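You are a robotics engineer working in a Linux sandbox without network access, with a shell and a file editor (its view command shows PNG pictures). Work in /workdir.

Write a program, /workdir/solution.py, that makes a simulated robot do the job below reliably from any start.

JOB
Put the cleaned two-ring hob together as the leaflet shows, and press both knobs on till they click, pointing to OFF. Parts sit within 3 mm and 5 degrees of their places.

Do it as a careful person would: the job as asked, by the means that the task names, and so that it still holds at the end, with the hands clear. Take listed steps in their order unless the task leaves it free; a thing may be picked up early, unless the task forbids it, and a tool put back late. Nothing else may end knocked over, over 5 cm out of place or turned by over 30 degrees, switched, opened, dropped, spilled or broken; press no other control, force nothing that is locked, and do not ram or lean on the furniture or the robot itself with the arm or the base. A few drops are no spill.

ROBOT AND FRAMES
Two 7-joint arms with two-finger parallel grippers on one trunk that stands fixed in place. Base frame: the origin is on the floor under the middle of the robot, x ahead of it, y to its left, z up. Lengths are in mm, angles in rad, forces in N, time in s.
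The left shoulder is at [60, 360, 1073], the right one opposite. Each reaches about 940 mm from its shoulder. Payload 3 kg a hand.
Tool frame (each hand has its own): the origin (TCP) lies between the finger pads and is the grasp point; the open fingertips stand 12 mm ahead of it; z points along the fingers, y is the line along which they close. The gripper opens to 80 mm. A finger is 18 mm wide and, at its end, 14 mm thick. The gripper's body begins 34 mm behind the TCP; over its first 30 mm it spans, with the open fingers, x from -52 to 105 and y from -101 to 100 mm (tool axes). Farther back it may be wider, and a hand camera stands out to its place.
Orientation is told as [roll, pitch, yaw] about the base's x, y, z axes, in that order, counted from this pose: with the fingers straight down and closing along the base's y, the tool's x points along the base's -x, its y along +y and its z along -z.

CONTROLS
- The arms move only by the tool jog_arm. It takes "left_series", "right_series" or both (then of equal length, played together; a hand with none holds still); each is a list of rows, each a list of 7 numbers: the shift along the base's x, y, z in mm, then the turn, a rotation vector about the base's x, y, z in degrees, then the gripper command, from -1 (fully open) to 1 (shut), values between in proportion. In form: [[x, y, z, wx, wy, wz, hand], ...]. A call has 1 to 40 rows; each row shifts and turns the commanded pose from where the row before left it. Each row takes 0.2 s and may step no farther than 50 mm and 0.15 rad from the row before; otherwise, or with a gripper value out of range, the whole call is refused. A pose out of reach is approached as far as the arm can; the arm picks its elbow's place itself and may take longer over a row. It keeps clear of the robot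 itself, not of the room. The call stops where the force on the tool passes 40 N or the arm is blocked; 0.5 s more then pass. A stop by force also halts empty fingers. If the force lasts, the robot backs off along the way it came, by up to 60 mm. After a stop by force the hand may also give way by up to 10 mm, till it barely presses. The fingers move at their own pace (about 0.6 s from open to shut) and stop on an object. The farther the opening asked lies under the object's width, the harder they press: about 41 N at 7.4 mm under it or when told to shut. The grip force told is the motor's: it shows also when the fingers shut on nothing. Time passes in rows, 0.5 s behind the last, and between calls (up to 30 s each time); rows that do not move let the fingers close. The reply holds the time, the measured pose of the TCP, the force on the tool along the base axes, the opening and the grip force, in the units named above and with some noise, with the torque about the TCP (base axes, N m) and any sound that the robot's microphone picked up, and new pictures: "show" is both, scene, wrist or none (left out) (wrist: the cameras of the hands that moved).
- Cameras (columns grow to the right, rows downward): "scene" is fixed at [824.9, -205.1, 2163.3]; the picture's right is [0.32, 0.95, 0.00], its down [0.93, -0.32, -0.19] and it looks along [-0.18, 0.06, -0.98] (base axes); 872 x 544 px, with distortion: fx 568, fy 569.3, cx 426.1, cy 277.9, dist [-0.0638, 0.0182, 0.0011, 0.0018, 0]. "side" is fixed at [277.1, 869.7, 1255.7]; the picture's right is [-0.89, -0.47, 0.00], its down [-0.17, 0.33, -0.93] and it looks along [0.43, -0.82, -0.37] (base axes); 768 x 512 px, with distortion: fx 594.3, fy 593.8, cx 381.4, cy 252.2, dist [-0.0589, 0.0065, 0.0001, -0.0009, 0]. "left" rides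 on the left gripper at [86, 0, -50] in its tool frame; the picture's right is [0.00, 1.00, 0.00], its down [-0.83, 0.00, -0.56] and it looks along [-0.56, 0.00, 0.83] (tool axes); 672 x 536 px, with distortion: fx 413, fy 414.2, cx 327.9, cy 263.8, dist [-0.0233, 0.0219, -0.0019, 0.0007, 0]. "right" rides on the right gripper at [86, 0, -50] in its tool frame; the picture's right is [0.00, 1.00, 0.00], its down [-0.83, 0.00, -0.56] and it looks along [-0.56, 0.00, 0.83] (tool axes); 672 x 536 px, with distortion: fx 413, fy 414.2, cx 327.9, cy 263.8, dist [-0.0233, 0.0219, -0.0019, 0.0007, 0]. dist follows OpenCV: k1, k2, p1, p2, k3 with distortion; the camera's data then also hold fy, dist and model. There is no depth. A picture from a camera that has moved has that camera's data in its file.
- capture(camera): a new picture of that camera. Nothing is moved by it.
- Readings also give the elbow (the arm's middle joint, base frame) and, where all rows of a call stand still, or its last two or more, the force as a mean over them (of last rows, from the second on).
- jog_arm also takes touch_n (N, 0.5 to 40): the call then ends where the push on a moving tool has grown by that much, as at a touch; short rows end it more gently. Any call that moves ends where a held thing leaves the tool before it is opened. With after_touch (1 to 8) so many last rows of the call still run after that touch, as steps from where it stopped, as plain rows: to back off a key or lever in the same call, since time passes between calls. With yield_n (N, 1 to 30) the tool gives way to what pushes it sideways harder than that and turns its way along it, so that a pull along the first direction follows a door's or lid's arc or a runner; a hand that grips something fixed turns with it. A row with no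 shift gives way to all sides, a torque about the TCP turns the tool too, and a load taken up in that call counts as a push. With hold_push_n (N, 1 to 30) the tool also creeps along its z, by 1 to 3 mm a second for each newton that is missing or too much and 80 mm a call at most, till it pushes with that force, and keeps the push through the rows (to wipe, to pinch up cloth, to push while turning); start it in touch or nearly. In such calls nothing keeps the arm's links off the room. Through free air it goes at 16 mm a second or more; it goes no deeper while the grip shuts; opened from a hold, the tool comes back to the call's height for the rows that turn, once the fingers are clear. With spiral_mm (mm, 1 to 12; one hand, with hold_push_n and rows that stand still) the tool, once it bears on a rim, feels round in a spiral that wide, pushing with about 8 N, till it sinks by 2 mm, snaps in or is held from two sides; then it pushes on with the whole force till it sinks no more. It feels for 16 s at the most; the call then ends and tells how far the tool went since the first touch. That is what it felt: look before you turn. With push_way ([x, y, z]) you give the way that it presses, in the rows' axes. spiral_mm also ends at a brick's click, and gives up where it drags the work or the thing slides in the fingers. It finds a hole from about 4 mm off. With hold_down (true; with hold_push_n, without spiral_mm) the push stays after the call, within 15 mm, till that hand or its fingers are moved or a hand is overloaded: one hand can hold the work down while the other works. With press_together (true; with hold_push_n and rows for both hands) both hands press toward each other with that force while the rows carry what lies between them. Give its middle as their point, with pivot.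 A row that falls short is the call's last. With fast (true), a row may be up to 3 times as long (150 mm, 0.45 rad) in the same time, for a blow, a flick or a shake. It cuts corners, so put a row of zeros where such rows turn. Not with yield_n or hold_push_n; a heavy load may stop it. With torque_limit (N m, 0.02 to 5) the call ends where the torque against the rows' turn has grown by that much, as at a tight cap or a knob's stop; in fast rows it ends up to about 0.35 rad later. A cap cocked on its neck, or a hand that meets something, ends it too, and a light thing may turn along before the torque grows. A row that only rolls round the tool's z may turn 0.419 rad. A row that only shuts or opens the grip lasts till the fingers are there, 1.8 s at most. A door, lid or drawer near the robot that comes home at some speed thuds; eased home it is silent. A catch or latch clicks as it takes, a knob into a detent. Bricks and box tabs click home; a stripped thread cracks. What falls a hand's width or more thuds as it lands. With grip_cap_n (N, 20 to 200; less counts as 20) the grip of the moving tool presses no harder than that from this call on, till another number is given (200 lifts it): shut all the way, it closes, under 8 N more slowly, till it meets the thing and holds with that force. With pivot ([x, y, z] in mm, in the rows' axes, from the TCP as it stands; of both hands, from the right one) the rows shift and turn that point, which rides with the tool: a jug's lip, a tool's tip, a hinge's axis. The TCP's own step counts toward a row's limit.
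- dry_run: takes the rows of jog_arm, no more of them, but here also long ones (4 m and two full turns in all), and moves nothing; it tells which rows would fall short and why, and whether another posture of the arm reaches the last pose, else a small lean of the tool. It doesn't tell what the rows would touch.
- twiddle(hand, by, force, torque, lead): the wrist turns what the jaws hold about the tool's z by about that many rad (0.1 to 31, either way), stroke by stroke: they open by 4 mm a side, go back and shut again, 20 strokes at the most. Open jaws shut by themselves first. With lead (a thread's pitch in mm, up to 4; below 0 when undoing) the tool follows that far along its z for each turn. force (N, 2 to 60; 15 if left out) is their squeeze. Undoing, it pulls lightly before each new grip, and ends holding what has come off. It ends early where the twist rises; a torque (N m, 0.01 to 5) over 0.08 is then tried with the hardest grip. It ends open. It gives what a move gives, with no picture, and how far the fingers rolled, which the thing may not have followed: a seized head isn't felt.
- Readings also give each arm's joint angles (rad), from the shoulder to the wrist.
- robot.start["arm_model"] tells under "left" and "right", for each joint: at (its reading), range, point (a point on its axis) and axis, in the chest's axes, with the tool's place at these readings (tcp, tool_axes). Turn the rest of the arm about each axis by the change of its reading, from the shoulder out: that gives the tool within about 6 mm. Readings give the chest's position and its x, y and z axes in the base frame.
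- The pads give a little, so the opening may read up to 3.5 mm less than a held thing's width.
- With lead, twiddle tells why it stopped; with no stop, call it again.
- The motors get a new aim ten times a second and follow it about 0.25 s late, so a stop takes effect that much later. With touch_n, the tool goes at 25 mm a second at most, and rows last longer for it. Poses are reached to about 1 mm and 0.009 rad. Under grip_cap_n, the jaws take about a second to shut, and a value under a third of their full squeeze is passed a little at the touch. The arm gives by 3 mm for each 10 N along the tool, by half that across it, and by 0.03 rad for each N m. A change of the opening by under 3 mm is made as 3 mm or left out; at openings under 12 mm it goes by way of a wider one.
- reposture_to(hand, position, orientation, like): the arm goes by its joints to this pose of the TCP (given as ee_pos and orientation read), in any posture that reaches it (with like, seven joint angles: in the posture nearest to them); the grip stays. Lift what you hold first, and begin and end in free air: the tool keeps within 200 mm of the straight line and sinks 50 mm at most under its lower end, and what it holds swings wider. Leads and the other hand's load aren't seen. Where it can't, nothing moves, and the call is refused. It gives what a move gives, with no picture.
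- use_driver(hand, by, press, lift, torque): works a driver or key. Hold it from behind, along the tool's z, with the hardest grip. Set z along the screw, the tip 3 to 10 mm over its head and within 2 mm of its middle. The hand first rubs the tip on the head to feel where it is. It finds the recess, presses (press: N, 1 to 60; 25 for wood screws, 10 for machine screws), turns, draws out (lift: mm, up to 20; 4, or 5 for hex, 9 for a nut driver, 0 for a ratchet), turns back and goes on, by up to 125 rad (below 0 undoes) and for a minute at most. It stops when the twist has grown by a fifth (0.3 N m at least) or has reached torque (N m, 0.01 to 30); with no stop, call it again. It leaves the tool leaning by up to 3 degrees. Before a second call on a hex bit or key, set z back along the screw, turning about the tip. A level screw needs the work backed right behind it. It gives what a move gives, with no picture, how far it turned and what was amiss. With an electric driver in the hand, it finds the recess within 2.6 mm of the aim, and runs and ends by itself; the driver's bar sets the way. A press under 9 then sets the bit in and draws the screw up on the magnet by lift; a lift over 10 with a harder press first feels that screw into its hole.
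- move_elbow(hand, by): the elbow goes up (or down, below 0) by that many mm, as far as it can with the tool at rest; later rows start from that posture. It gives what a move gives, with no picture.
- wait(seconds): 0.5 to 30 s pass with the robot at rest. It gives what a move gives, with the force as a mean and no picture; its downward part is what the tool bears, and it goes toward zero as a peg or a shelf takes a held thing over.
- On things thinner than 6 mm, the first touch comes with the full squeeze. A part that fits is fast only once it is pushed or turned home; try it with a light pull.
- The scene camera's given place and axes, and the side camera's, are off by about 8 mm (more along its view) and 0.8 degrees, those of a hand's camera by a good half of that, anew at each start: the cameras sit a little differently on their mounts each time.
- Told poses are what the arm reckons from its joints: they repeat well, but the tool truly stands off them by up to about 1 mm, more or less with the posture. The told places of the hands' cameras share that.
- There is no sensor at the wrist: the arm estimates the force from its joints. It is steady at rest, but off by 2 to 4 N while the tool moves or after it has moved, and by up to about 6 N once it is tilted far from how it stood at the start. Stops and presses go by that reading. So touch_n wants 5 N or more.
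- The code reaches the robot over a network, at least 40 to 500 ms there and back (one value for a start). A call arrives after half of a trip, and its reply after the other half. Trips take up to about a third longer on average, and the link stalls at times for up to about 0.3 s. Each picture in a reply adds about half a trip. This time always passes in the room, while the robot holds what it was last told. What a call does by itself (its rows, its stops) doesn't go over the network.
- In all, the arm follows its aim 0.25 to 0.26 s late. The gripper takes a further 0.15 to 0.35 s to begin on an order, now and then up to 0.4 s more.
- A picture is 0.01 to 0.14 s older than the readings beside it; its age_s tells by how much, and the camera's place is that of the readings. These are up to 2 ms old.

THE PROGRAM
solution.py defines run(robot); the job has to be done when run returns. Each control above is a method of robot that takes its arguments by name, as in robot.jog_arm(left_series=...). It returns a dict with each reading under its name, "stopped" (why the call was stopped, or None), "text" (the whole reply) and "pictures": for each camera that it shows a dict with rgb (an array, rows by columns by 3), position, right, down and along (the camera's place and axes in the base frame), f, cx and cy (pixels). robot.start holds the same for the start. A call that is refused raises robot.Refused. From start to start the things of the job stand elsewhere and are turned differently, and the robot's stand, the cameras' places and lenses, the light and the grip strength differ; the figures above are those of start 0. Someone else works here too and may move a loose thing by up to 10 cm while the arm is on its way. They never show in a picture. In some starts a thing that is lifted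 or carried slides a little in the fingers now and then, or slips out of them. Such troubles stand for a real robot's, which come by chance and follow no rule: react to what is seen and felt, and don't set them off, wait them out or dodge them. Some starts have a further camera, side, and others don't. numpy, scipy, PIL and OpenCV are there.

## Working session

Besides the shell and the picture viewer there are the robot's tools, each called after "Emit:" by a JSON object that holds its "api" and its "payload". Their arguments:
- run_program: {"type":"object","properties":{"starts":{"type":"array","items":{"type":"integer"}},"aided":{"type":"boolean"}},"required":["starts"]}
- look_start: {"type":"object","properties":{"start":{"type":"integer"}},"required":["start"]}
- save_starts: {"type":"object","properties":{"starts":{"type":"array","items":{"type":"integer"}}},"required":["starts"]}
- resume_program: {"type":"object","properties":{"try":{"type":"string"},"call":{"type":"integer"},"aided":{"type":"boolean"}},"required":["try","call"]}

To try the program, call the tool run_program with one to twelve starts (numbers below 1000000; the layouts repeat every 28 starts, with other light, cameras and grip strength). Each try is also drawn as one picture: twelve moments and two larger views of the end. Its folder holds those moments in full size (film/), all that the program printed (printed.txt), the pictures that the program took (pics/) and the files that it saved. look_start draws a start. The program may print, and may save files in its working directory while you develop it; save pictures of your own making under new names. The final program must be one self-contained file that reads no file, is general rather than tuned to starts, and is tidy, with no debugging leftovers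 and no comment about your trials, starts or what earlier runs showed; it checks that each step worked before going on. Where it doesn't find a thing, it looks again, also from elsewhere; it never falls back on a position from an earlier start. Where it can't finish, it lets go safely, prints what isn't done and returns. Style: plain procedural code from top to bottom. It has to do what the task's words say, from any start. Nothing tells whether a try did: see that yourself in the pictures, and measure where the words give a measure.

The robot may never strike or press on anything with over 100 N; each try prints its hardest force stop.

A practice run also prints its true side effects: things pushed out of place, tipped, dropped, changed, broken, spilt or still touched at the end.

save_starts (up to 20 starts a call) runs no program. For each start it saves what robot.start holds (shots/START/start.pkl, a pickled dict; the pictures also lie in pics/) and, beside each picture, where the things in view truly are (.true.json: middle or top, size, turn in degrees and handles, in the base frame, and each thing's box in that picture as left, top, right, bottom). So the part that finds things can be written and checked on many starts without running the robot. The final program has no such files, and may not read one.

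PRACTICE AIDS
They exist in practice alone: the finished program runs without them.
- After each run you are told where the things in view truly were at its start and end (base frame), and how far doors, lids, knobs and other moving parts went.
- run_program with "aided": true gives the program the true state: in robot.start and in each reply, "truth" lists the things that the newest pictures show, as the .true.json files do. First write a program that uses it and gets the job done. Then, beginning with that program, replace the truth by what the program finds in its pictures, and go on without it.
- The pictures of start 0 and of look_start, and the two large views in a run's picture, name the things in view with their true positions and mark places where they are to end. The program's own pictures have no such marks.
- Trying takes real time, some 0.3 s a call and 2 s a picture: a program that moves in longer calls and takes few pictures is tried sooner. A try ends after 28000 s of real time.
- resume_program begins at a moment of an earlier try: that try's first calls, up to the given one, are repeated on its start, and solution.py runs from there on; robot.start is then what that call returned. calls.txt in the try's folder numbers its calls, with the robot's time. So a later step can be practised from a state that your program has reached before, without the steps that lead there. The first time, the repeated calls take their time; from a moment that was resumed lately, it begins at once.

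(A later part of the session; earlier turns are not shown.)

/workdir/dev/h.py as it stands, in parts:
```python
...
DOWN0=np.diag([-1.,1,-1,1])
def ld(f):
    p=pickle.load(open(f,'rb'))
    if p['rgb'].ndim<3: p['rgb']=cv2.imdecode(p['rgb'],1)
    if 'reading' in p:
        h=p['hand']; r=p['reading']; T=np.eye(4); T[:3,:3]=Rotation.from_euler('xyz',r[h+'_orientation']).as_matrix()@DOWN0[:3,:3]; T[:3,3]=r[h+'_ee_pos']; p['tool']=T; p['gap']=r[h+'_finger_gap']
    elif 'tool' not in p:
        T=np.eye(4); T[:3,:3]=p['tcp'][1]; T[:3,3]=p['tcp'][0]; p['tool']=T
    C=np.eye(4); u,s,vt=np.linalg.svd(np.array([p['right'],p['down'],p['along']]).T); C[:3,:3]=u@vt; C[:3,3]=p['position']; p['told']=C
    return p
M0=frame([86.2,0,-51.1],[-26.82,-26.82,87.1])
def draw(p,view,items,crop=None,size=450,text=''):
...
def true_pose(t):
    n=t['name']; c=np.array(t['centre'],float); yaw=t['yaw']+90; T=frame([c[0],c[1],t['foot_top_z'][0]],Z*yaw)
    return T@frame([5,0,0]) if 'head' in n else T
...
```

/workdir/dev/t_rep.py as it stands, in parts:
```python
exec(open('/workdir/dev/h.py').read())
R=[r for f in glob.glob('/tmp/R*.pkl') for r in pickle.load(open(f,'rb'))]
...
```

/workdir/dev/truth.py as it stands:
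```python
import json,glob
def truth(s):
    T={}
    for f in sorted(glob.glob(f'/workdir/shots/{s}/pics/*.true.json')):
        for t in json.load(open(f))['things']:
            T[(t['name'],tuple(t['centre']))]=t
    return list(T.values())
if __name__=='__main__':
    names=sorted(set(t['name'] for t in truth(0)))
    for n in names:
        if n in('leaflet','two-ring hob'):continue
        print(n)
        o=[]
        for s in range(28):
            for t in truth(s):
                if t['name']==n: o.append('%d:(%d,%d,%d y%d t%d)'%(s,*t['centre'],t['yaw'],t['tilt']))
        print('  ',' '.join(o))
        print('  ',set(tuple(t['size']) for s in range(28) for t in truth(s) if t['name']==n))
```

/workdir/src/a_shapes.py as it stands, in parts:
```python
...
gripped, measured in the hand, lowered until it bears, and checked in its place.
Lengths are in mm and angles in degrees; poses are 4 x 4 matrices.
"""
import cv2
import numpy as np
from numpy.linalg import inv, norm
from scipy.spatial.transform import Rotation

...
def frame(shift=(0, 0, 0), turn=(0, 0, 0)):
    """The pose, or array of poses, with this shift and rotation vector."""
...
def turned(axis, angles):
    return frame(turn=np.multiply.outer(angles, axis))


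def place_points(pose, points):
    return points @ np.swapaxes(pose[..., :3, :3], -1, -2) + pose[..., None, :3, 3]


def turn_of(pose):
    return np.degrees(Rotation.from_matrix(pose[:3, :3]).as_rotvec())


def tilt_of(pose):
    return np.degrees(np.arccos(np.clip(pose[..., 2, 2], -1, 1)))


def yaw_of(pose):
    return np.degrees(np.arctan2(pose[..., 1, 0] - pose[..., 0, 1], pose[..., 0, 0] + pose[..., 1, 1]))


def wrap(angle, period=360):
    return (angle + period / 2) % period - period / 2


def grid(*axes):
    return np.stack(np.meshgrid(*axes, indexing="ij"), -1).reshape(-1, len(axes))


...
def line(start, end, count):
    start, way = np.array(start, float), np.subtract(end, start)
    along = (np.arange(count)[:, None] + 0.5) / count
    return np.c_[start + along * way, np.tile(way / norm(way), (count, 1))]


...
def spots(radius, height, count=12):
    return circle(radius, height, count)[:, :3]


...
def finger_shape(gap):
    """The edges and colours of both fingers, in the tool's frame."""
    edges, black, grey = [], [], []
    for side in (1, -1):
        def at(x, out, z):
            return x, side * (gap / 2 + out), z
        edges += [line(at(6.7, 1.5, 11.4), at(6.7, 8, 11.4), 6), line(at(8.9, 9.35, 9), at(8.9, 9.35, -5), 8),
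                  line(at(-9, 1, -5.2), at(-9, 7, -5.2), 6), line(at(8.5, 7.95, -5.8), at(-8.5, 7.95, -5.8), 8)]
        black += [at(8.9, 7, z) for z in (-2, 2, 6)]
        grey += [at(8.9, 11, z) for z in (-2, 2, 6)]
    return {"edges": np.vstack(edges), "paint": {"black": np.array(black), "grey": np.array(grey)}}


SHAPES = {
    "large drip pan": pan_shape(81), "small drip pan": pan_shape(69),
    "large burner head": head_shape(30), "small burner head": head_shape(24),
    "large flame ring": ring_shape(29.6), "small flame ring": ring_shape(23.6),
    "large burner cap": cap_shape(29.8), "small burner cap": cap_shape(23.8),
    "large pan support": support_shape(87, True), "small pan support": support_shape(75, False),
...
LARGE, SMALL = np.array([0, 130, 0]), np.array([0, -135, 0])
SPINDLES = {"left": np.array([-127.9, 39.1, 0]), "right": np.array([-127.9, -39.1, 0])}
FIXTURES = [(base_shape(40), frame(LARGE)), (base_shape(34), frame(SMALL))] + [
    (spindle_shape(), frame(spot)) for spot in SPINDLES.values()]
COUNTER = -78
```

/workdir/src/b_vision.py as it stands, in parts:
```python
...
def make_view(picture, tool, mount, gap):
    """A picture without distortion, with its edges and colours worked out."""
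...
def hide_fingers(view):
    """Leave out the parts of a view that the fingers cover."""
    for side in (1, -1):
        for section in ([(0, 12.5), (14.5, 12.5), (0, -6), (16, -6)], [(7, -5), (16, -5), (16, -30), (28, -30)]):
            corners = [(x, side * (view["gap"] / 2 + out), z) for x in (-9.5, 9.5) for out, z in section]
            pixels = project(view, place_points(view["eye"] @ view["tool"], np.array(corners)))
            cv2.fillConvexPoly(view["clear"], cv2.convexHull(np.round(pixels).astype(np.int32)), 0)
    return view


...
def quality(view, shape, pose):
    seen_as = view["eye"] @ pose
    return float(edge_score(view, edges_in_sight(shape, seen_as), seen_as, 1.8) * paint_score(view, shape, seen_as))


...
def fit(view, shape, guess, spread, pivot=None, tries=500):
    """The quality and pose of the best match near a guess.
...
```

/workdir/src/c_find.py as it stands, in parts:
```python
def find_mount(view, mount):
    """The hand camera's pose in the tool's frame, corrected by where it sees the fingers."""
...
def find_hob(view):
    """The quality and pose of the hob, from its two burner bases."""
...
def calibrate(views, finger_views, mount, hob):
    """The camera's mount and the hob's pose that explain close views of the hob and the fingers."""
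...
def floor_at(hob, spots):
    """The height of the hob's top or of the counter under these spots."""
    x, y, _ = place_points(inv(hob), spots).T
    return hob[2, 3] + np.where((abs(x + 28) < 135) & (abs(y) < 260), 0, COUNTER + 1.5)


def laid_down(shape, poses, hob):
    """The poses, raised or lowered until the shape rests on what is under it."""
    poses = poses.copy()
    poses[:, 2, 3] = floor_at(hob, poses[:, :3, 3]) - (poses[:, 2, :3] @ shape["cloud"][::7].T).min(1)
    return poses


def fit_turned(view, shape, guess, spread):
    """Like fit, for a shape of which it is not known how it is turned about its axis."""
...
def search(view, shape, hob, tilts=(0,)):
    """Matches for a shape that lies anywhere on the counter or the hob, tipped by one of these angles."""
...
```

```bash
cd /workdir; python3 - <<'E'
f='src/a_shapes.py'; s=open(f).read()
def rep(a,b):
    global s
    assert a in s,a
    s=s.replace(a,b)
rep('''    """The edges and colours of both fingers, in the tool's frame."""''','''    """The edges and colours of both fingers, in the hand's frame."""''')
a=s.index('        edges += [line(at(6.7'); b=s.index('    return {"edges": np.vstack(edges)')
s=s[:a]+'''        edges += [line(at(-6.7, 1.5, -11.4), at(-6.7, 8, -11.4), 6), line(at(-8.9, 9.35, -9), at(-8.9, 9.35, 5), 8),
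                  line(at(9, 1, 5.2), at(9, 7, 5.2), 6), line(at(-8.5, 7.95, 5.8), at(8.5, 7.95, 5.8), 8)]
        black += [at(-8.9, 7, z) for z in (-6, -2, 2)]
        grey += [at(-8.9, 11, z) for z in (-6, -2, 2)]
'''+s[b:]
rep('''Lengths are in mm and angles in degrees; poses are 4 x 4 matrices.''','''Lengths are in mm and angles in degrees; poses are 4 x 4 matrices. A hand's frame
lies at its TCP, with the fingers along -z, closing along y, and the camera toward -x.''')
rep('import cv2\n','from types import SimpleNamespace\n\nimport cv2\n')
rep('from scipy.spatial','from scipy.ndimage import maximum_filter1d\nfrom scipy.optimize import linear_sum_assignment\nfrom scipy.spatial')
open(f,'w').write(s)
f='src/b_vision.py'; s=open(f).read()
rep('([(0, 12.5), (14.5, 12.5), (0, -6), (16, -6)], [(7, -5), (16, -5), (16, -30), (28, -30)])','([(0, -12.3), (12, -12.3), (0, 6), (16, 6)], [(7, 5), (16, 5), (16, 30), (28, 30)])')
open(f,'w').write(s)
f='dev/h.py'; s=open(f).read()
rep("Rotation.from_euler('xyz',r[h+'_orientation']).as_matrix()@DOWN0[:3,:3]","Rotation.from_euler('xyz',r[h+'_orientation']).as_matrix()")
rep("T[:3,:3]=p['tcp'][1];","T[:3,:3]=p['tcp'][1]@DOWN0[:3,:3];")
rep("M0=frame(","M0=DOWN0@frame(")
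open(f,'w').write(s)
E
cat > src/d_plan.py <<'E'


# ---------------------------------------------------------------- planning

SIDE = {"left": 1, "right": -1}
MAP_CORNER, MAP_CELLS, CELL = np.array([300, -1300]), (400, 1200), 2
PITCHES = (0, 8, -8, 15, -15, 21, -21, 27, -27, 33, -33)


def make_grips(poses, width, rolls, final=True, cost=0):
    """Ways to hold a part: the hand's poses in the part's frame, with the pads flat on it.

    At the pick the hand may come rolled by one of rolls; closing then turns the part to
    the pads. With a grip that is not final, the part is only moved to a better spot.
    """
    poses = poses.reshape(-1, 4, 4)
    return {"poses": poses, "width": width, "opening": min(80, width + 22), "rolls": rolls, "final": final,
            "cost": cost + 0.08 * abs(np.degrees(np.arcsin(poses[:, 2, 0])))}


def grips_across(width, tips, yaws, pitches=PITCHES, **options):
    """Grips over a part's axis, with the fingertips ending at the height tips."""
    pitches = np.array(pitches)
    leaning = frame(np.outer(tips + 12 / np.cos(np.radians(pitches)), Z), np.outer(pitches, Y))
    return make_grips(turned(Z, np.array(yaws))[:, None] @ leaning, width, {0: 0, 7: 3, -7: 3, 14: 7, -14: 7}, **options)


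def grips_on_wall(width, radius, height, slope, rolls):
    """Grips on a wall that leans outward by slope, for the camera on either side."""
    return [make_grips(turned(Z, np.arange(0, 360, 15))[:, None] @ frame((0, side * radius, height), -side * slope * X)
                       @ turned(Y, np.array(PITCHES[:7])), width, {side * roll: cost for roll, cost in rolls.items()})
            for side in (1, -1)]


def grips_on_arms(radius):
    return [make_grips(turned(Z, np.arange(45, 360, 90))[:, None] @ frame((-radius, 0, 63), yaw * Z)
                       @ turned(Y, np.array(PITCHES[:5])), 5, {0: 0, 7: 4, -7: 4}, cost=yaw / 60) for yaw in (0, 180)]


def make_steps():
    """The leaflet's steps in order: each part's seat on the hob, its way in, and its grips."""
    all_round, fork_in_view = np.arange(0, 360, 15), np.arange(-40, 41, 10)
    steps = {}

    def add(name, seat, way_in, grips):
        steps[name] = {"seat": frame(seat), "way in": way_in, "grips": grips}
    burners = (("large", LARGE, 30, 81), ("small", SMALL, 24, 69))
    for size, axis, _, pan in burners:
        add(f"{size} drip pan", axis, 33, grips_on_wall(2, pan + 0.2, 18.5, 25, {0: 0, 6: 0.5, 12: 1, 18: 3, 25: 6}))
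    for size, axis, r, _ in burners:
        add(f"{size} burner head", axis + 6 * Z, 14, [grips_across(2 * r, 13, fork_in_view),
                                                      grips_across(2 * r, 13, fork_in_view + 180, final=False, cost=1)])
    for size, axis, r, _ in burners:
        add(f"{size} flame ring", axis + 24 * Z, 9, [grips_across(2 * r - 1, 8.7, all_round)])
    for size, axis, r, _ in burners:
        add(f"{size} burner cap", axis + 37 * Z, 7, [grips_across(2 * r, 6.2, all_round)])
    for size, axis, r, _ in burners:
        add(f"{size} pan support", axis, 20, grips_on_arms(r + 17))
    add("wok ring", LARGE + 66 * Z, 11, grips_on_wall(3, 61.7, 19, 0, {0: 0, 7: 3, -7: 3, 14: 7, -14: 7}))
    for side, spindle in SPINDLES.items():
        add(f"{side} knob", spindle + 2 * Z, 13, [
            grips_across(12, 14, [0], [0]), grips_across(12, 16, [0, 180], final=False),
            grips_across(35, 6.5, all_round, final=False, cost=2)])
    return steps


STEPS = make_steps()


def height_maps(job, without=None):
    """The height of all that stands around, widened by a little and by more."""
    hob = job.hobs["right"]
    cells = grid(*(MAP_CORNER[i] + CELL * np.arange(MAP_CELLS[i]) for i in (0, 1)), [0])
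    x, y, _ = place_points(inv(hob), cells).T
    heights = np.where((abs(x + 28) < 137) & (abs(y) < 262), 0, COUNTER + 1.5)
    heights[(x > 40) & (abs(y + 270) < 15)] = -20
    leaflet = (x > 112) & (abs(y) < 220)
    heights[leaflet] = 50 + 3.5 * (x[leaflet] - 112)
    heights[x > 226] = 1000
    heights = (heights + hob[2, 3]).reshape(MAP_CELLS).astype(np.float32)
    things = [(shape, hob @ pose) for shape, pose in FIXTURES]
    for shape, pose in things + [(SHAPES[name], pose) for name, pose in job.poses.items() if name != without]:
        points = place_points(pose, shape["cloud"])
        np.maximum.at(heights, map_index(points), points[:, 2])
    return [cv2.dilate(heights, cv2.getStructuringElement(cv2.MORPH_ELLIPSE, (size, size))) for size in (3, 9, 17)]


def map_index(points):
    return tuple(np.rint((points[..., i] - MAP_CORNER[i]) / CELL).clip(0, MAP_CELLS[i] - 1).astype(int) for i in (0, 1))


def clearance(poses, points, heights):
    points = place_points(poses, points)
    return (points[..., 2] - heights[map_index(points)]).min(-1)


def finger_points(gap):
    section = ((0, -12), (5, -12), (10, -12), (14, -5), (0, -3), (16, 5), (21, 18), (27, 30))
    return np.array([(x, side * (gap / 2 + out), z) for side in (1, -1) for x in (-8, -3, 3, 8) for out, z in section])


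BODY = np.vstack([grid(np.linspace(-30, 30, 5), np.linspace(-99, 99, 13), [34]),
                  grid(np.linspace(-103, 50, 11), np.linspace(-42, 42, 6), [40]),
                  spots(60, 110, 8), spots(70, 240, 8)])


def bearing(hand, poses):
    """The direction from the shoulder to each pose."""
    return np.degrees(np.arctan2(poses[..., 1, 3] - 360 * SIDE[hand], poses[..., 0, 3] - 60))


def wrist_turn(hand, poses):
    """How far the last joint is from the middle of its range."""
    return wrap(yaw_of(poses) - bearing(hand, poses) + 45 * SIDE[hand])


def stretch(hand, poses):
    """The distance from the shoulder to the wrist; the arm is straight at 719."""
    up = poses[..., :3, 2]
    to_flange = poses[..., :3, 3] + 207 * up - (60, 360 * SIDE[hand], 1073)
    along = (to_flange * up).sum(-1)
    return np.hypot(along, norm(to_flange - along[..., None] * up, axis=-1) - 88)


def pose_cost(hand, poses, gap, maps):
    """How awkward each pose is for the hand; infinite where it is out of reach or in the way of something."""
    reach, twist = stretch(hand, poses), abs(wrist_turn(hand, poses))
    cost = np.full(reach.shape, np.inf)
    open_to = (reach < 715) & (twist < 150) & (tilt_of(poses) < 42)
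    poses, reach, twist = poses[open_to], reach[open_to], twist[open_to]
    fingers = [clearance(poses, finger_points(gap), heights) for heights in maps[:2]]
    body = [clearance(poses, BODY, heights) for heights in maps[1:]]
    cost[open_to] = (np.where((fingers[0] > -1) & (body[0] > 3), 0, np.inf)
                     + 0.2 * (3 - fingers[1]).clip(0, 15) + 0.2 * (12 - body[1]).clip(0, 20)
                     + 0.15 * (reach - 695).clip(0) + 0.1 * (twist - 120).clip(0) + 0.06 * tilt_of(poses)
                     + 0.004 * abs(wrap(yaw_of(poses))))
    return cost


def seats(job, hand, name):
    """The poses in which a part is in its place, as this hand knows the hob."""
    return job.hobs[hand] @ STEPS[name]["seat"] @ turned(Z, np.arange(0, 360, SHAPES[name]["period"] or 15))


def seating_cost(job, hand, name, grips, holds, maps):
    """The cost of each hold (the hand's pose in the part's frame) at each of the part's seats."""
    cost = pose_cost(hand, seats(job, hand, name) @ holds[:, None], release_gap(grips), maps)
    return cost if grips["final"] else cost + np.inf


def release_gap(grips):
    return grips["width"] + 13


def resting_spots(job, name, maps):
    """Free spots to set a part down on, each with the cost of seating it from there."""
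    shape, hob = SHAPES[name], job.hobs["right"]
    room = shape["radius"] + 14
    spots_ = laid_down(shape, hob @ frame(grid(np.arange(-135, 140, 27), np.arange(-600, 500, 30), [0])), hob)
    around = place_points(spots_, np.vstack([spots(room * part, 0, 24) for part in (0.25, 0.5, 0.75, 1)]))
    heights = maps[1][map_index(around)]
    spots_ = spots_[(abs(heights - spots_[:, 2:3, 3]).max(1) < 1.5) & (place_points(inv(hob), around)[..., 0].min(1) > -185)]
    spots_ = spots_[np.argsort(norm(spots_[:, :3, 3] - (hob @ frame((-100, 0, 60)))[:3, 3], axis=1))[:60]]
    spots_ = (spots_[:, None] @ turned(Z, np.arange(0, 360, 30))).reshape(-1, 4, 4)
    onward = np.full(len(spots_), np.inf)
    for hand in SIDE:
        for grips in STEPS[name]["grips"]:
            level = grips["poses"][grips["cost"] == grips["cost"].min()][::2]
            seating = seating_cost(job, hand, name, grips, level, maps).min(1)
            picking = pose_cost(hand, spots_[:, None] @ level, grips["opening"], maps)
            onward = np.minimum(onward, (picking + seating).min(1))
    return spots_, np.minimum(onward, 50) + 0.01 * abs(yaw_of(spots_)) + 0.01 * (hob[2, 3] - spots_[:, 2, 3])


def plan_pick(job, name):
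    """The best way to take a part from where it lies: the hand, its pose, the grips and the hold."""
    with_part, without_part = height_maps(job), height_maps(job, name)
    options = []
    for hand in SIDE:
        for grips in STEPS[name]["grips"]:
            rolls = frame(-4 * Z) @ turned(X, np.array(list(grips["rolls"]))) @ frame(4 * Z)
            picks = job.poses[name] @ grips["poses"][:, None] @ rolls
            cost = pose_cost(hand, picks, grips["opening"], with_part) + list(grips["rolls"].values())
            cost += 0.5 * (norm(picks[..., :3, :3] - job.aims[hand][:3, :3], axis=(-1, -2)) > 0.1)
            for failed in job.failed_picks:
                cost += 8 * (norm((picks - failed)[..., :3, :] * (40, 40, 40, 1), axis=(-1, -2)) < 25)
            for index in np.flatnonzero(np.isfinite(cost.min(1))):
                options.append((cost[index].min() + grips["cost"][index], hand, picks[index, cost[index].argmin()],
                                grips, grips["poses"][index]))
    best, resting = (np.inf, None), None
    for cost, hand, pick, grips, hold in sorted(options, key=lambda option: option[0]):
        if cost > best[0]:
            break
        onward = seating_cost(job, hand, name, grips, hold[None], without_part).min()
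        if onward > 12 and cost + 12 < best[0]:
            resting = resting or resting_spots(job, name, without_part)
            onward = min(onward, 12 + (pose_cost(hand, resting[0] @ hold, release_gap(grips), without_part)
                                       + resting[1]).min(initial=np.inf))
        if cost + onward < best[0]:
            best = cost + onward, (hand, pick, grips, hold)
    return best[1]


def plan_put(job, to_seat):
    """Where the held part is to go: its pose there, and whether that is its seat."""
    hand, name, grips, hold = job.held
    maps = height_maps(job, name)
    goals, cost = seats(job, hand, name), seating_cost(job, hand, name, grips, hold[None], maps)[0]
    to_seat = to_seat and np.isfinite(cost.min())
    if not to_seat:
        goals, onward = resting_spots(job, name, maps)
        cost = pose_cost(hand, goals @ hold, release_gap(grips), maps) + onward
    cost = cost + 0.5 * (norm((goals @ hold)[:, :3, :3] - job.aims[hand][:3, :3], axis=(-1, -2)) > 0.15)
    return (goals[cost.argmin()] if np.isfinite(cost.min(initial=np.inf)) else None), to_seat


def between(hand, start, end, step, bend=0):
    """Poses from start to end in small steps, with the wrist turning within its range."""
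    ends = np.array([start, end])
    yaws = wrist_turn(hand, ends) + bearing(hand, ends) - 45 * SIDE[hand]
    leans = [turn_of(pose @ turned(Z, -yaw)) for pose, yaw in zip(ends, yaws)]
    count = max((norm((end - start)[:3, 3]) + 3 * bend) / step,
                np.hypot(yaws[1] - yaws[0], norm(leans[1] - leans[0])) / 7)
    part = np.linspace(0, 1, int(count) + 2)[:, None]
    places = start[:3, 3] + part * (end - start)[:3, 3] - bend * np.sin(np.pi * part) * X
    return frame(places, leans[0] + part * (leans[1] - leans[0])) @ turned(Z, yaws[0] + part[:, 0] * (yaws[1] - yaws[0]))


def plan_route(job, hand, target, gap):
    """Poses that lead to target: up, across and down, with hand and load clear of everything."""
    points, name = np.vstack([finger_points(gap), BODY]), None
    if job.held and job.held[0] == hand:
        _, name, _, hold = job.held
        points = np.vstack([points, place_points(inv(hold), SHAPES[name]["cloud"][::23])])
    heights = np.maximum(height_maps(job, name)[1], job.hobs["right"][2, 3])
    start, routes = job.aims[hand], []
    for bend in (0, 30, 60, 100, 150):
        route = between(hand, start, target, 12, bend)
        needed = route[:, 2, 3] + (14 - clearance(route, points, heights)).clip(0)
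        route[:, 2, 3] = maximum_filter1d(needed, 7, mode="nearest")
        routes.append((route[:, 2, 3].max() + 0.2 * bend + 5 * (stretch(hand, route).max() - 712).clip(0), route))
    return min(routes, key=lambda option: option[0])[1]
E
cat > src/e_act.py <<'E'


# ---------------------------------------------------------------- moving

class Trouble(Exception):
    """A move or a check did not go as planned."""


def hand_pose(job, hand):
    turn = Rotation.from_euler("xyz", job.reply[f"{hand}_orientation"]).as_rotvec()
    return frame(job.reply[f"{hand}_ee_pos"], np.degrees(turn))


def raised(pose, by):
    return frame(by * Z) @ pose


def jog(job, hand, poses, gap=None, **options):
    """Send the hand through poses; returns whether it got through. A gap of 0 shuts the fingers."""
    if gap is not None:
        job.gaps[hand] = gap
    rows, last = [], job.aims[hand]
    for pose in poses:
        shift, turn = (pose - last)[:3, 3], turn_of(pose @ inv(last))
        pieces = int(max(norm(shift) / 45, norm(turn) / 8)) + 1
        rows += [[*map(float, np.r_[shift, turn] / pieces), 1 - job.gaps[hand] / 40]] * pieces
        last = pose
    for first in range(0, len(rows), 40):
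        job.reply = job.robot.jog_arm(**{f"{hand}_series": rows[first:first + 40]}, **options)
        job.sounds += [text for text in job.reply["text"].splitlines() if text.startswith("heard")]
        if job.reply["stopped"]:
            break
    now = hand_pose(job, hand)
    miss, twist = (now - last)[:3, 3], turn_of(now @ inv(last))
    arrived = not job.reply["stopped"] and norm(miss) < 4 and norm(twist) < 3
    job.aims[hand] = now.copy()
    if arrived and "hold_push_n" not in options:
        job.aims[hand][:3, 3] -= 0.7 * miss
        job.aims[hand][:3, :3] = frame(turn=-0.7 * twist)[:3, :3] @ now[:3, :3]
    return arrived


def move(job, hand, target, step=30, gap=None, **options):
    return jog(job, hand, list(between(hand, job.aims[hand], target, step)[1:]) + [target], gap, **options)


def set_fingers(job, hand, gap):
    jog(job, hand, [job.aims[hand]] * 3, gap)


def travel(job, hand, target, gap=None):
    """Go to target over everything in between; the other hand makes way first."""
    for other in SIDE:
        if other != hand and other not in job.parked:
            park(job, other)
    job.parked.discard(hand)
    go_over(job, hand, target, gap)


def go_over(job, hand, target, gap):
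    route = plan_route(job, hand, target, max(job.gaps[hand], gap or 0, job.reply[f"{hand}_finger_gap"]))
    across = [route[0]]
    for pose, following in zip(route[1:], route[2:]):
        if norm((following - across[-1])[:3, 3]) > 40 or norm(turn_of(following @ inv(across[-1]))) > 7.9:
            across.append(pose)
    rise = list(between(hand, job.aims[hand], route[0], 25)[1:])
    if norm((route[0] - job.aims[hand])[:3, 3]) > 5 and gap not in (None, job.gaps[hand]):
        jog(job, hand, rise)
        rise = []
    sink = list(between(hand, route[-1], target, 25))
    if not jog(job, hand, rise + across + [route[-1]] + sink + [target], gap):
        if job.reply["stopped"] or not move(job, hand, target):
            raise Trouble(f"the {hand} hand did not get where it was to go ({job.reply['stopped']})")


def park(job, hand):
    job.parked.add(hand)
    go_over(job, hand, frame((480, 430 * SIDE[hand], 1130)), 80)


# ---------------------------------------------------------------- looking

def snapshot(job, hand):
    picture = job.robot.capture(camera=hand)["pictures"][hand]
    return make_view(picture, hand_pose(job, hand), job.mounts[hand], job.reply[f"{hand}_finger_gap"])


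def photograph(job, hand):
    return hide_fingers(snapshot(job, hand))


def look_at(job, hand, spot, distance, yaw=None, pitch=0, gap=80):
    """Bring the hand's camera to look at a spot from this distance, as near to that yaw and pitch as it can."""
    yaw = yaw_of(job.aims[hand]) if yaw is None else yaw
    yaws, pitches, farther = grid(np.arange(-180, 180, 10), (0, -10, -20, -30), (0, 30, 60)).T
    poses = turned(Z, yaw + yaws) @ turned(Y, pitch + pitches)
    camera = poses @ job.mounts[hand]
    poses[:, :3, 3] = spot - camera[:, :3, 3] - (distance + farther)[:, None] * camera[:, :3, 2]
    cost = pose_cost(hand, raised(poses, -15), gap, height_maps(job))
    cost += 0.03 * abs(yaws) + 0.05 * abs(pitches) + 0.05 * farther + 100 * (stretch(hand, poses) > 710)
    if cost.min() > 100:
        raise Trouble(f"the {hand} hand cannot look there")
    travel(job, hand, poses[cost.argmin()], gap)


def told_mount(job, hand):
    picture = job.robot.capture(camera=hand)["pictures"][hand]
    axes = Rotation.from_matrix(np.array([picture["right"], picture["down"], picture["along"]]).T)
    return inv(hand_pose(job, hand)) @ frame(picture["position"], np.degrees(axes.as_rotvec()))


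def locate_hob(job):
    """Find the hob from above with the right hand; returns the view that shows it."""
    move(job, "left", frame((480, 430, 1150)), 40, 80)
    job.parked.add("left")
    for x, y, pitch in ((520, -120, 8), (520, -300, 8), (520, 60, 8), (600, -120, 8), (450, -120, 0)):
        move(job, "right", frame((x, y, 1180), pitch * Y), 40, 80)
        job.mounts["right"] = find_mount(snapshot(job, "right"), job.mounts["right"])
        view = photograph(job, "right")
        score, hob = find_hob(view)
        if score > 0.55:
            job.hobs = {hand: hob for hand in SIDE}
            return
    raise Trouble("the hob was not found")


def calibrate_hand(job, hand):
    """Find how this hand's camera really sits, and where this hand sees the hob."""
    side = SIDE[hand]
    own, other = FIXTURES[:2][::side]
    for attempt in range(3):
        views, finger_views, first = [], [], job.mounts[hand]
        for fixture, yaw, gap in ((own, 0, 80), (own, 70, 40), (FIXTURES[2 + (side < 0)], -70, 20), (other, -25, 60)):
            shape, place = fixture
            spot = (job.hobs[hand] @ place)[:3, 3] + 6 * Z
            far = stretch(hand, frame(spot + (0, 0, 75))) > 725
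            look_at(job, hand, spot, 260 if far else 145, side * yaw + 10 * attempt, gap=gap)
            view = snapshot(job, hand)
            if not views:
                job.mounts[hand] = find_mount(view, first)
                view["eye"] = inv(view["tool"] @ job.mounts[hand])
            finger_views.append(view)
            views.append(hide_fingers(dict(view, clear=view["clear"].copy())))
            _, seen = fit(views[-1], shape, job.hobs[hand] @ place, (3, 3, 1 if len(views) > 2 else 3, 0.01, 0.01, 0.01))
            if len(views) == 1:
                job.hobs[hand] = seen @ inv(place)
            if len(views) == 3:
                pivot = (job.hobs[hand] @ own[1])[:3, 3]
                was, now = (job.hobs[hand] @ place)[:3, 3] - pivot, seen[:3, 3] - pivot
                angle = np.degrees(np.arctan2(np.cross(was, now)[2], was @ now))
                job.hobs[hand] = frame(pivot, angle * Z) @ frame(-pivot) @ job.hobs[hand]
            if len(views) > 1:
                job.mounts[hand], job.hobs[hand] = calibrate(views, finger_views, job.mounts[hand], job.hobs[hand])
        for view in views + finger_views:
            view["eye"] = inv(view["tool"] @ job.mounts[hand])
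        scores = [max(quality(view, shape, job.hobs[hand] @ place) for shape, place in FIXTURES) for view in views]
        if min(scores) > 0.55 and np.mean([quality(v, finger_shape(v["gap"]), v["tool"]) for v in finger_views]) > 0.6:
            return
        job.mounts[hand] = first
    raise Trouble(f"the {hand} camera could not be calibrated")


def sort_out(job, matches):
    """Share the matches (name, quality, pose) out among the parts, one part to a spot."""
    names, spots_ = sorted({name for name, _, _ in matches}), []
    table, poses = np.zeros((len(names), len(matches))), {}
    taken = [job.poses[name] for name in job.seated] + [job.hobs["right"] @ place for _, place in FIXTURES]
    for name, score, pose in sorted(matches, key=lambda match: -match[1]):
        middle, radius = (pose @ frame(10 * Z))[:3, 3], SHAPES[name]["radius"]
        if score < 0.55 or (score < 0.75 and any(norm((pose - other)[:2, 3]) < 25 for other in taken)):
            continue
        same = [i for i, (spot, size) in enumerate(spots_)
                if norm((spot - middle)[:2]) < 0.8 * min(size, radius) + 5 and 0.5 < size / radius < 2]
        if not same:
            spots_.append((middle, radius))
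        cell = names.index(name), (same or [len(spots_) - 1])[0]
        if score - 0.5 > table[cell]:
            table[cell], poses[cell] = score - 0.5, pose
    return {names[cell[0]]: poses[cell] for cell in zip(*linear_sum_assignment(-table)) if cell in poses}


def survey(job, wanted, near=None):
    """Look over the counter until the wanted parts are found, first near a spot if one is given."""
    hob, matches, views = job.hobs["right"], [], []
    outlooks = [hob @ frame((x, y, COUNTER)) for x, y in (
        (-90, 390), (-90, 590), (-90, -390), (-90, -630), (-90, -800), (-60, -130), (-60, 130),
        (30, -700), (30, -480), (30, 480))]
    outlooks = [pose[:3, 3] for pose in outlooks]
    if near is not None:
        outlooks = [np.array([min(near[0], hob[0, 3]) - 30, near[1], floor_at(hob, near[None])[0]])] + sorted(
            outlooks, key=lambda spot: norm((spot - near)[:2]))
    for count, spot in enumerate(outlooks, 1):
        hand = min(SIDE, key=lambda h: stretch(h, frame(spot)) + 60 * (h in job.parked))
        try:
            look_at(job, hand, spot, 320, 0 if count <= 4 else 25 * (-1) ** count, 12)
        except Trouble:
            continue
        views.append(photograph(job, hand))
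        loose = [name for name in STEPS if name not in job.seated]
        for name in loose:
            twin = [match for match in matches if match[0] == "left knob"]
            if name == "right knob" and "left knob" in loose:
                matches += [(name, score, pose) for _, score, pose in twin]
            else:
                matches += [(name, *match) for match in search(views[-1], SHAPES[name], job.hobs[hand])]
        if near is None and count < 4:
            continue
        for name in set(wanted) - set(sort_out(job, matches)):
            for view in views[-4 if near is None and count == 4 else -1:]:
                matches += [(name, *match) for match in search(view, SHAPES[name], hob, (18, 34))]
        found = sort_out(job, matches)
        name_knobs(job, found)
        if set(wanted) <= set(found):
            job.poses.update(found)
            return
    job.poses.update(found)
    raise Trouble("not found: " + ", ".join(name for name in wanted if name not in found))


def name_knobs(job, found):
    """The knobs are alike: each keeps the name of the one last seen nearest to it, else that of its side."""
    names = [f"{side} knob" for side in SIDE if f"{side} knob" not in job.seated]
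    knobs = [found.pop(name) for name in names if name in found]
    last = [job.poses.get(name, job.hobs["right"] @ STEPS[name]["seat"]) for name in names]
    table = np.array([[norm((knob - pose)[:2, 3]) for pose in last] for knob in knobs]).reshape(len(knobs), len(names))
    for knob, name in zip(*linear_sum_assignment(table)):
        found[names[name]] = knobs[knob]


def fit_lying(view, shape, guess, shift, tip):
    """The quality and pose of a part that is thought to lie at guess."""
    spread = (shift, shift, 1.5, tip, tip, 6 if shape["period"] else 0.01)
    best = fit(view, shape, guess, spread)
    if shape["period"] == 360:
        score, pose = fit_turned(view, shape, best[1], (1.5, 1.5, 1.5, 3, 3, 6))
        if score > best[0] + 0.03:
            return score, pose
    return best


def measure_hold(job):
    """See how the part sits in the hand now; if it is gone, open the hand and look for it."""
    hand, name, grips, hold = job.held
    view, shape = photograph(job, hand), SHAPES[name]
    guess, size = view["tool"] @ inv(hold), 30 / (shape["radius"] + 30)
    spin = 4 if name.endswith("head") else 1
    score, pose = 0, guess
    if view["gap"] > 0.4 * grips["width"] - 0.3:
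        score, pose = fit(view, shape, guess, (2, 0.7, 2, 4 * size, 8 * size, spin), view["tool"])
        if score < 0.7:
            wider = [fit(view, shape, view["tool"] @ turned(Y, pitch) @ inv(hold), (5, 2, 5, 6, 8, 2 * spin), view["tool"])
                     for pitch in (0, -20, 20)]
            score, pose = max([(score + 0.03, pose)] + wider, key=lambda match: match[0])
    job.poses[name] = pose
    if score < 0.42:
        job.held = None
        raise Trouble(f"the {name} is not in the hand")
    job.held = hand, name, grips, inv(pose) @ view["tool"]


# ---------------------------------------------------------------- the job

def pick_up(job, name):
    """Hover over a part until it lies where it is expected, then grip and lift it."""
    shape, seen_from = SHAPES[name], None
    for _ in range(6):
        plan = plan_pick(job, name)
        if plan is None:
            raise Trouble(f"no way to grip the {name}")
        hand, pick, grips, hold = plan
        hover = raised(pick, 35)
        if (seen_from == hand and norm((hover - job.aims[hand])[:3, 3]) < 8
                and norm(turn_of(hover @ inv(job.aims[hand]))) < 12):
            break
        travel(job, hand, hover, grips["opening"])
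        score, pose = fit_lying(photograph(job, hand), shape, job.poses[name], 3, 150 / (shape["radius"] + 30))
        seen_from = hand if score > 0.55 else None
        if seen_from:
            job.poses[name] = pose
        else:
            survey(job, [name], job.poses[name][:3, 3])
    else:
        raise Trouble(f"the {name} was not seen well enough to grip it")
    move(job, hand, raised(pick, 28), gap=grips["opening"])
    move(job, hand, pick, 3, touch_n=8)
    if norm((hand_pose(job, hand) - pick)[:3, 3]) > 3.5:
        job.failed_picks.append(pick)
        raise Trouble(f"the fingers met something above the {name}")
    set_fingers(job, hand, 0)
    if not -4 < job.reply[f"{hand}_finger_gap"] - grips["width"] < 5:
        job.failed_picks.append(pick)
        set_fingers(job, hand, grips["opening"])
        raise Trouble(f"the fingers did not close on the {name}")
    job.held = hand, name, grips, hold
    move(job, hand, raised(pick, 40), 10)


def lower_into(job, hand, name, target, way_in):
    """Lower the held part until it bears; returns how far it still is above target."""
    move(job, hand, raised(target, way_in + 4))
    move(job, hand, raised(target, -2.5), 2, touch_n=6)
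    if (hand_pose(job, hand) - target)[2, 3] > 2.5:
        move(job, hand, raised(target, -2.5), 1.5, touch_n=8)
    return (hand_pose(job, hand) - target)[2, 3]


def press_knob(job, hand, above):
    """Press the knob on until it clicks, feeling for the spindle if it is not on it yet."""
    for force in (24, 30):
        if not clicked(job):
            search_for_it = {"spiral_mm": 4} if above > 4 else {}
            before = hand_pose(job, hand)[2, 3]
            jog(job, hand, [job.aims[hand]] * 15, hold_push_n=force, **search_for_it)
            above -= before - hand_pose(job, hand)[2, 3]
    return clicked(job)


def clicked(job):
    return any("snap" in sound or "click" in sound for sound in job.sounds)


def put_down(job, to_seat=True):
    """Carry the held part to its seat, or to a spot from which it can be seated, and let go of it there."""
    measure_hold(job)
    for _ in range(4):
        goal, seating = plan_put(job, to_seat)
        hand, name, grips, hold = job.held
        if goal is None:
            raise Trouble(f"no way to set the {name} down")
        way_in = STEPS[name]["way in"] if seating else 4
        hover = raised(goal @ hold, way_in + 10)
        if norm((hover - job.aims[hand])[:3, 3]) < 4 and norm(turn_of(hover @ inv(job.aims[hand]))) < 5:
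            break
        travel(job, hand, hover)
        measure_hold(job)
    else:
        raise Trouble(f"the {name} does not keep still in the hand")
    job.sounds = []
    above = lower_into(job, hand, name, goal @ hold, way_in)
    if seating and name.endswith("knob"):
        if not press_knob(job, hand, above):
            raise Trouble(f"the {name} did not click")
    elif seating and above > 3:
        jog(job, hand, [job.aims[hand]] * 10, hold_push_n=8, spiral_mm=3)
        if (hand_pose(job, hand) - goal @ hold)[2, 3] > 3:
            raise Trouble(f"the {name} does not go down into its place")
    job.poses[name] = hand_pose(job, hand) @ inv(hold)
    set_fingers(job, hand, release_gap(grips))
    job.held = None
    move(job, hand, job.aims[hand] @ frame(25 * Z), 8)
    return hand, seating


def check_seat(job, hand, name):
    """Look whether a part sits in its place."""
    shape, seat = SHAPES[name], job.hobs[hand] @ STEPS[name]["seat"]
    look_at(job, hand, (seat @ frame(shape["height"] / 2 * Z))[:3, 3], 95 + 1.6 * shape["radius"])
    score, pose = fit_lying(photograph(job, hand), shape, job.poses[name], 2, 100 / (shape["radius"] + 30))
    if score < 0.5:
        raise Trouble(f"the {name} is not seen in its place")
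    job.poses[name] = pose
    off = inv(seat) @ pose
    askew = abs(wrap(yaw_of(off), shape["period"])) if shape["period"] else 0
    rise = np.sin(np.radians(tilt_of(off))) * shape["radius"]
    return norm(off[:2, 3]) < 2.6 and off[2, 3] < 2.4 and askew < 4 and rise < 2.6


def back_off(job):
    for hand in set(SIDE) - job.parked:
        if not job.held and job.reply[f"{hand}_finger_gap"] < 12:
            set_fingers(job, hand, 15)
        move(job, hand, raised(job.aims[hand], 25), 10)


def install(job, name):
    """Get one part into its place, trying anew where something goes wrong."""
    lost = False
    for _ in range(8):
        try:
            if lost:
                survey(job, [name], job.poses[name][:3, 3])
                lost = False
            if not job.held:
                pick_up(job, name)
            hand, seating = put_down(job)
            if seating and check_seat(job, hand, name):
                job.seated.append(name)
                return
        except Trouble as trouble:
            print(f"{name}: {trouble}")
            back_off(job)
            lost = not job.held
    raise Trouble(f"the {name} could not be put in its place")


def run(robot):
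    job = SimpleNamespace(robot=robot, reply=robot.start, gaps={hand: 80 for hand in SIDE}, parked=set(), hobs={},
                          poses={}, seated=[], held=None, failed_picks=[], sounds=[])
    job.aims = {hand: hand_pose(job, hand) for hand in SIDE}
    job.mounts = {hand: told_mount(job, hand) for hand in SIDE}
    try:
        locate_hob(job)
        for hand in ("right", "left"):
            calibrate_hand(job, hand)
        survey(job, list(STEPS))
        for name in STEPS:
            install(job, name)
    except (Trouble, robot.Refused) as trouble:
        print(f"Stopped: {trouble}")
    try:
        if job.held:
            put_down(job, to_seat=False)
        for hand in set(SIDE) - job.parked if job.hobs else ():
            park(job, hand)
    except (Trouble, robot.Refused) as trouble:
        print(f"Could not clear the hands: {trouble}")
    left = [name for name in STEPS if name not in job.seated]
    print("Not done: " + ", ".join(left) if left else "The hob is put together.")
E
cat > dev/t_plan.py <<'E'
exec(open('/workdir/dev/h.py').read()); sys.path.insert(0,'/workdir/dev')
from truth import truth
def mkjob(s):
    T=truth(s); hy=[t for t in T if t['name']=='two-ring hob'][0]['centre'][1]+10; hob=frame([729,hy,898.])
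    poses={}
    for t in T:
        n=t['name']
        if 'knob' in n: n='left knob' if t['centre'][1]>0 else 'right knob'
        if n in SHAPES: poses[n]=true_pose(t)
    return SimpleNamespace(hobs={h:hob for h in SIDE},poses=poses,seated=[],held=None,failed_picks=[],aims={h:frame([480,430*SIDE[h],1130]) for h in SIDE})
if __name__=='__main__':
  for s in map(int,sys.argv[1:]):
    job=mkjob(s); t0=time.time(); out=[]
    for n in STEPS:
        if n not in job.poses: out.append(f'({n} unseen)'); continue
        for it in range(3):
            pl=plan_pick(job,n)
            if pl is None: out.append(f'NOPICK {n} {job.poses[n][:2,3]}'); break
            job.held=(pl[0],n,pl[2],pl[3]); g,seat=plan_put(job,True); job.held=None
            P=g@pl[3]; roll=norm(turn_of(inv(job.poses[n]@pl[3])@pl[1]))
            if not seat or tilt_of(pl[1])>9 or 'pan' in n or tilt_of(P)>9: out.append(f"{n[0]}{n.split()[-1]}:{pl[0][0]} y{yaw_of(pl[1]):.0f} t{tilt_of(pl[1]):.0f} r{roll:.0f}>y{yaw_of(P):.0f}"+('' if seat else f' @{g[0,3]:.0f},{g[1,3]-job.hobs["left"][1,3]:.0f},{g[2,3]:.0f}')) if 'support' not in n else 0
            job.poses[n]=g
            if seat: break
        else: out.append(f'NEVER {n}')
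    print(s,'%.0fs'%(time.time()-t0),' | '.join(out),flush=True)
E
export OMP_NUM_THREADS=1; python3 dev/t_plan.py $(seq 0 13) > /tmp/o1 2>&1 & python3 dev/t_plan.py $(seq 14 27) >/tmp/o2 2>&1; wait; cat /tmp/o1 /tmp/o2 | cut -c1-330
```

```text
0 3s lpan:l y-168 t13 r12>y-90 | span:r y150 t19 r6>y165 | shead:l y-63 t0 r0>y-0 @648,0,898 | wring:r y19 t21 r0>y-0 | lknob:l y7 t8 r0>y-45 @594,210,898 | rknob:r y1 t0 r0>y150 @594,-210,898
1 2s lpan:l y-153 t13 r12>y-90 | span:r y150 t19 r6>y165 | shead:l y-122 t27 r0>y-40 | lknob:l y9 t21 r0>y-75 @594,210,898
2 3s lpan:l y-165 t13 r12>y-90 | span:r y-3 t10 r18>y-2 | shead:l y1 t33 r0>y-40 | lknob:l y3 t21 r0>y-15 @594,-120,898 | rknob:r y-6 t0 r0>y150 @594,-210,898
3 3s lpan:l y-150 t13 r12>y-90 | span:r y151 t19 r6>y165 | shead:l y-79 t0 r0>y-0 @648,0,898 | lknob:l y3 t8 r0>y-75 @621,390,822
4 3s lpan:l y1 t13 r12>y-15 | span:r y150 t13 r12>y165 | shead:l y43 t27 r0>y-40 | rknob:r y-6 t8 r0>y150 @621,-390,822
5 3s lpan:l y-2 t7 r18>y-15 | span:r y-2 t20 r6>y-2 | NOPICK large burner head [ 547.79 -621.15] | shead:l y-3 t0 r0>y-150 @648,0,898 | wring:r y26 t21 r0>y-0 | lknob:l y-8 t27 r0>y30 @594,-120,898 | rknob:r y49 t0 r0>y150 @594,-210,898
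6 2s lpan:l y3 t15 r12>y-13 | span:r y150 t13 r12>y165 | lhead:r y35 t15 r0>y40 | shead:l y-104 t0 r0>y-0 @648,0,898 | lknob:l y-4 t28 r7>y-45 @594,-210,898
7 3s lpan:l y-151 t13 r12>y-90 | span:r y147 t19 r6>y165 | shead:l y-155 t0 r0>y40 @675,0,898 | wring:r y-66 t21 r0>y0 | lknob:l y-11 t15 r0>y15 @594,-120,898
8 2s lpan:l y2 t15 r12>y-13 | span:r y150 t19 r6>y165 | lhead:r y145 t21 r0>y-40 | shead:l y39 t0 r0>y0 @648,0,898 | sring:r y-10 t27 r0>y-0 | wring:r y10 t21 r0>y-0 | NOPICK left knob [929. 521.]
9 2s lpan:l y-150 t13 r12>y-90 | span:r y-3 t10 r18>y-2 | shead:l y18 t0 r0>y0 @648,0,898 | lring:l y-0 t21 r0>y-0 | wring:r y16 t21 r0>y-0 | NOPICK left knob [921. 478.]
10 2s lpan:l y-150 t13 r12>y-90 | span:r y149 t13 r12>y165 | shead:l y-148 t0 r0>y-0 @621,210,898 | scap:r y-46 t21 r0>y-0 | wring:r y14 t21 r0>y-0 | NOPICK left knob [923. 428.]
11 3s lpan:l y3 t15 r12>y-13 | span:r y-3 t10 r18>y-2 | shead:l y57 t27 r0>y-40 | rknob:r y31 t0 r0>y150 @594,-210,898
12 3s lpan:l y-150 t19 r6>y-90 | span:r y-3 t10 r18>y-2 | shead:l y40 t0 r0>y0 @648,0,898 | lknob:l y1 t27 r0>y-15 @594,-120,898
13 2s lpan:l y3 t15 r12>y-13 | span:r y-3 t10 r18>y-2 | shead:l y-130 t27 r0>y-40
14 3s lpan:l y3 t15 r12>y-13 | span:r y-3 t10 r18>y-2 | shead:l y40 t0 r0>y0 @648,0,898 | lknob:l y-32 t8 r0>y-150 @621,390,822 | rknob:r y31 t0 r0>y150 @594,-210,898
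15 2s lpan:l y-136 t19 r6>y-90 | span:r y149 t13 r12>y165 | shead:l y-25 t27 r0>y-40 | sring:r y-51 t15 r0>y-0 | wring:r y24 t15 r0>y0 | rknob:r y33 t0 r0>y150 @594,-210,898
16 3s lpan:l y-150 t13 r12>y-90 | span:r y145 t19 r6>y165 | shead:l y12 t27 r0>y-40 | wring:r y34 t15 r0>y-0 | lknob:l y26 t15 r0>y-45 @594,-180,898
17 3s lpan:l y-149 t13 r12>y-90 | span:r y-51 t19 r6>y-0 | shead:l y-127 t0 r0>y10 @648,0,898 | lknob:l y3 t8 r0>y45 @621,390,822 | rknob:r y32 t0 r0>y150 @594,-210,898
18 2s lpan:l y-150 t13 r12>y-90 | span:r y138 t15 r12>y167 | shead:l y-122 t27 r0>y-40
19 3s lpan:l y-150 t13 r12>y-90 | span:r y150 t13 r12>y165 | shead:l y-53 t0 r0>y-150 @621,210,898 | wring:r y33 t17 r7>y-0 | lknob:l y-12 t8 r0>y180 @621,390,822
20 3s lpan:l y-150 t13 r12>y-90 | span:r y137 t19 r6>y165 | shead:l y-122 t0 r0>y40 @675,0,898 | lknob:l y-0 t15 r0>y15 @594,-120,898
21 3s lpan:l y15 t13 r12>y0 | span:r y-3 t10 r18>y-2 | shead:l y-15 t0 r0>y10 @648,0,898 | wring:r y38 t17 r7>y-0 | lknob:l y2 t21 r0>y-45 @594,180,898
22 2s lpan:l y3 t15 r12>y-13 | span:r y150 t13 r12>y165 | lhead:r y118 t36 r14>y70 @675,0,898 | shead:l y-27 t27 r0>y-40 | NOPICK large burner cap [914. 485.]
23 2s lpan:l y-161 t13 r12>y-90 | span:r y150 t13 r12>y165 | shead:l y40 t27 r0>y-40
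24 2s lpan:l y-150 t19 r6>y-90 | span:r y152 t19 r6>y165 | shead:l y-83 t27 r0>y-40 | scap:r y5 t15 r0>y-0 | lknob:l y-16 t8 r0>y15 @594,-120,898
25 2s lpan:l y3 t15 r12>y-13 | span:r y150 t13 r12>y165 | shead:l y42 t33 r0>y-10 | NOPICK left knob [921. 503.] | rknob:r y-65 t27 r0>y0 @594,-120,898
26 3s lpan:l y3 t15 r12>y-13 | span:r y-51 t19 r6>y-0 | shead:l y40 t0 r0>y0 @648,0,898 | sring:r y-32 t15 r0>y-0 | lknob:l y-9 t15 r0>y0 @594,-120,898
27 3s lpan:l y2 t7 r18>y-15 | span:r y-47 t13 r12>y-0 | shead:l y-4 t27 r0>y-40 | lcap:l y18 t21 r0>y-0 | lknob:l y3 t15 r0>y-60 @594,210,898 | rknob:r y17 t0 r0>y150 @594,-210,898
```

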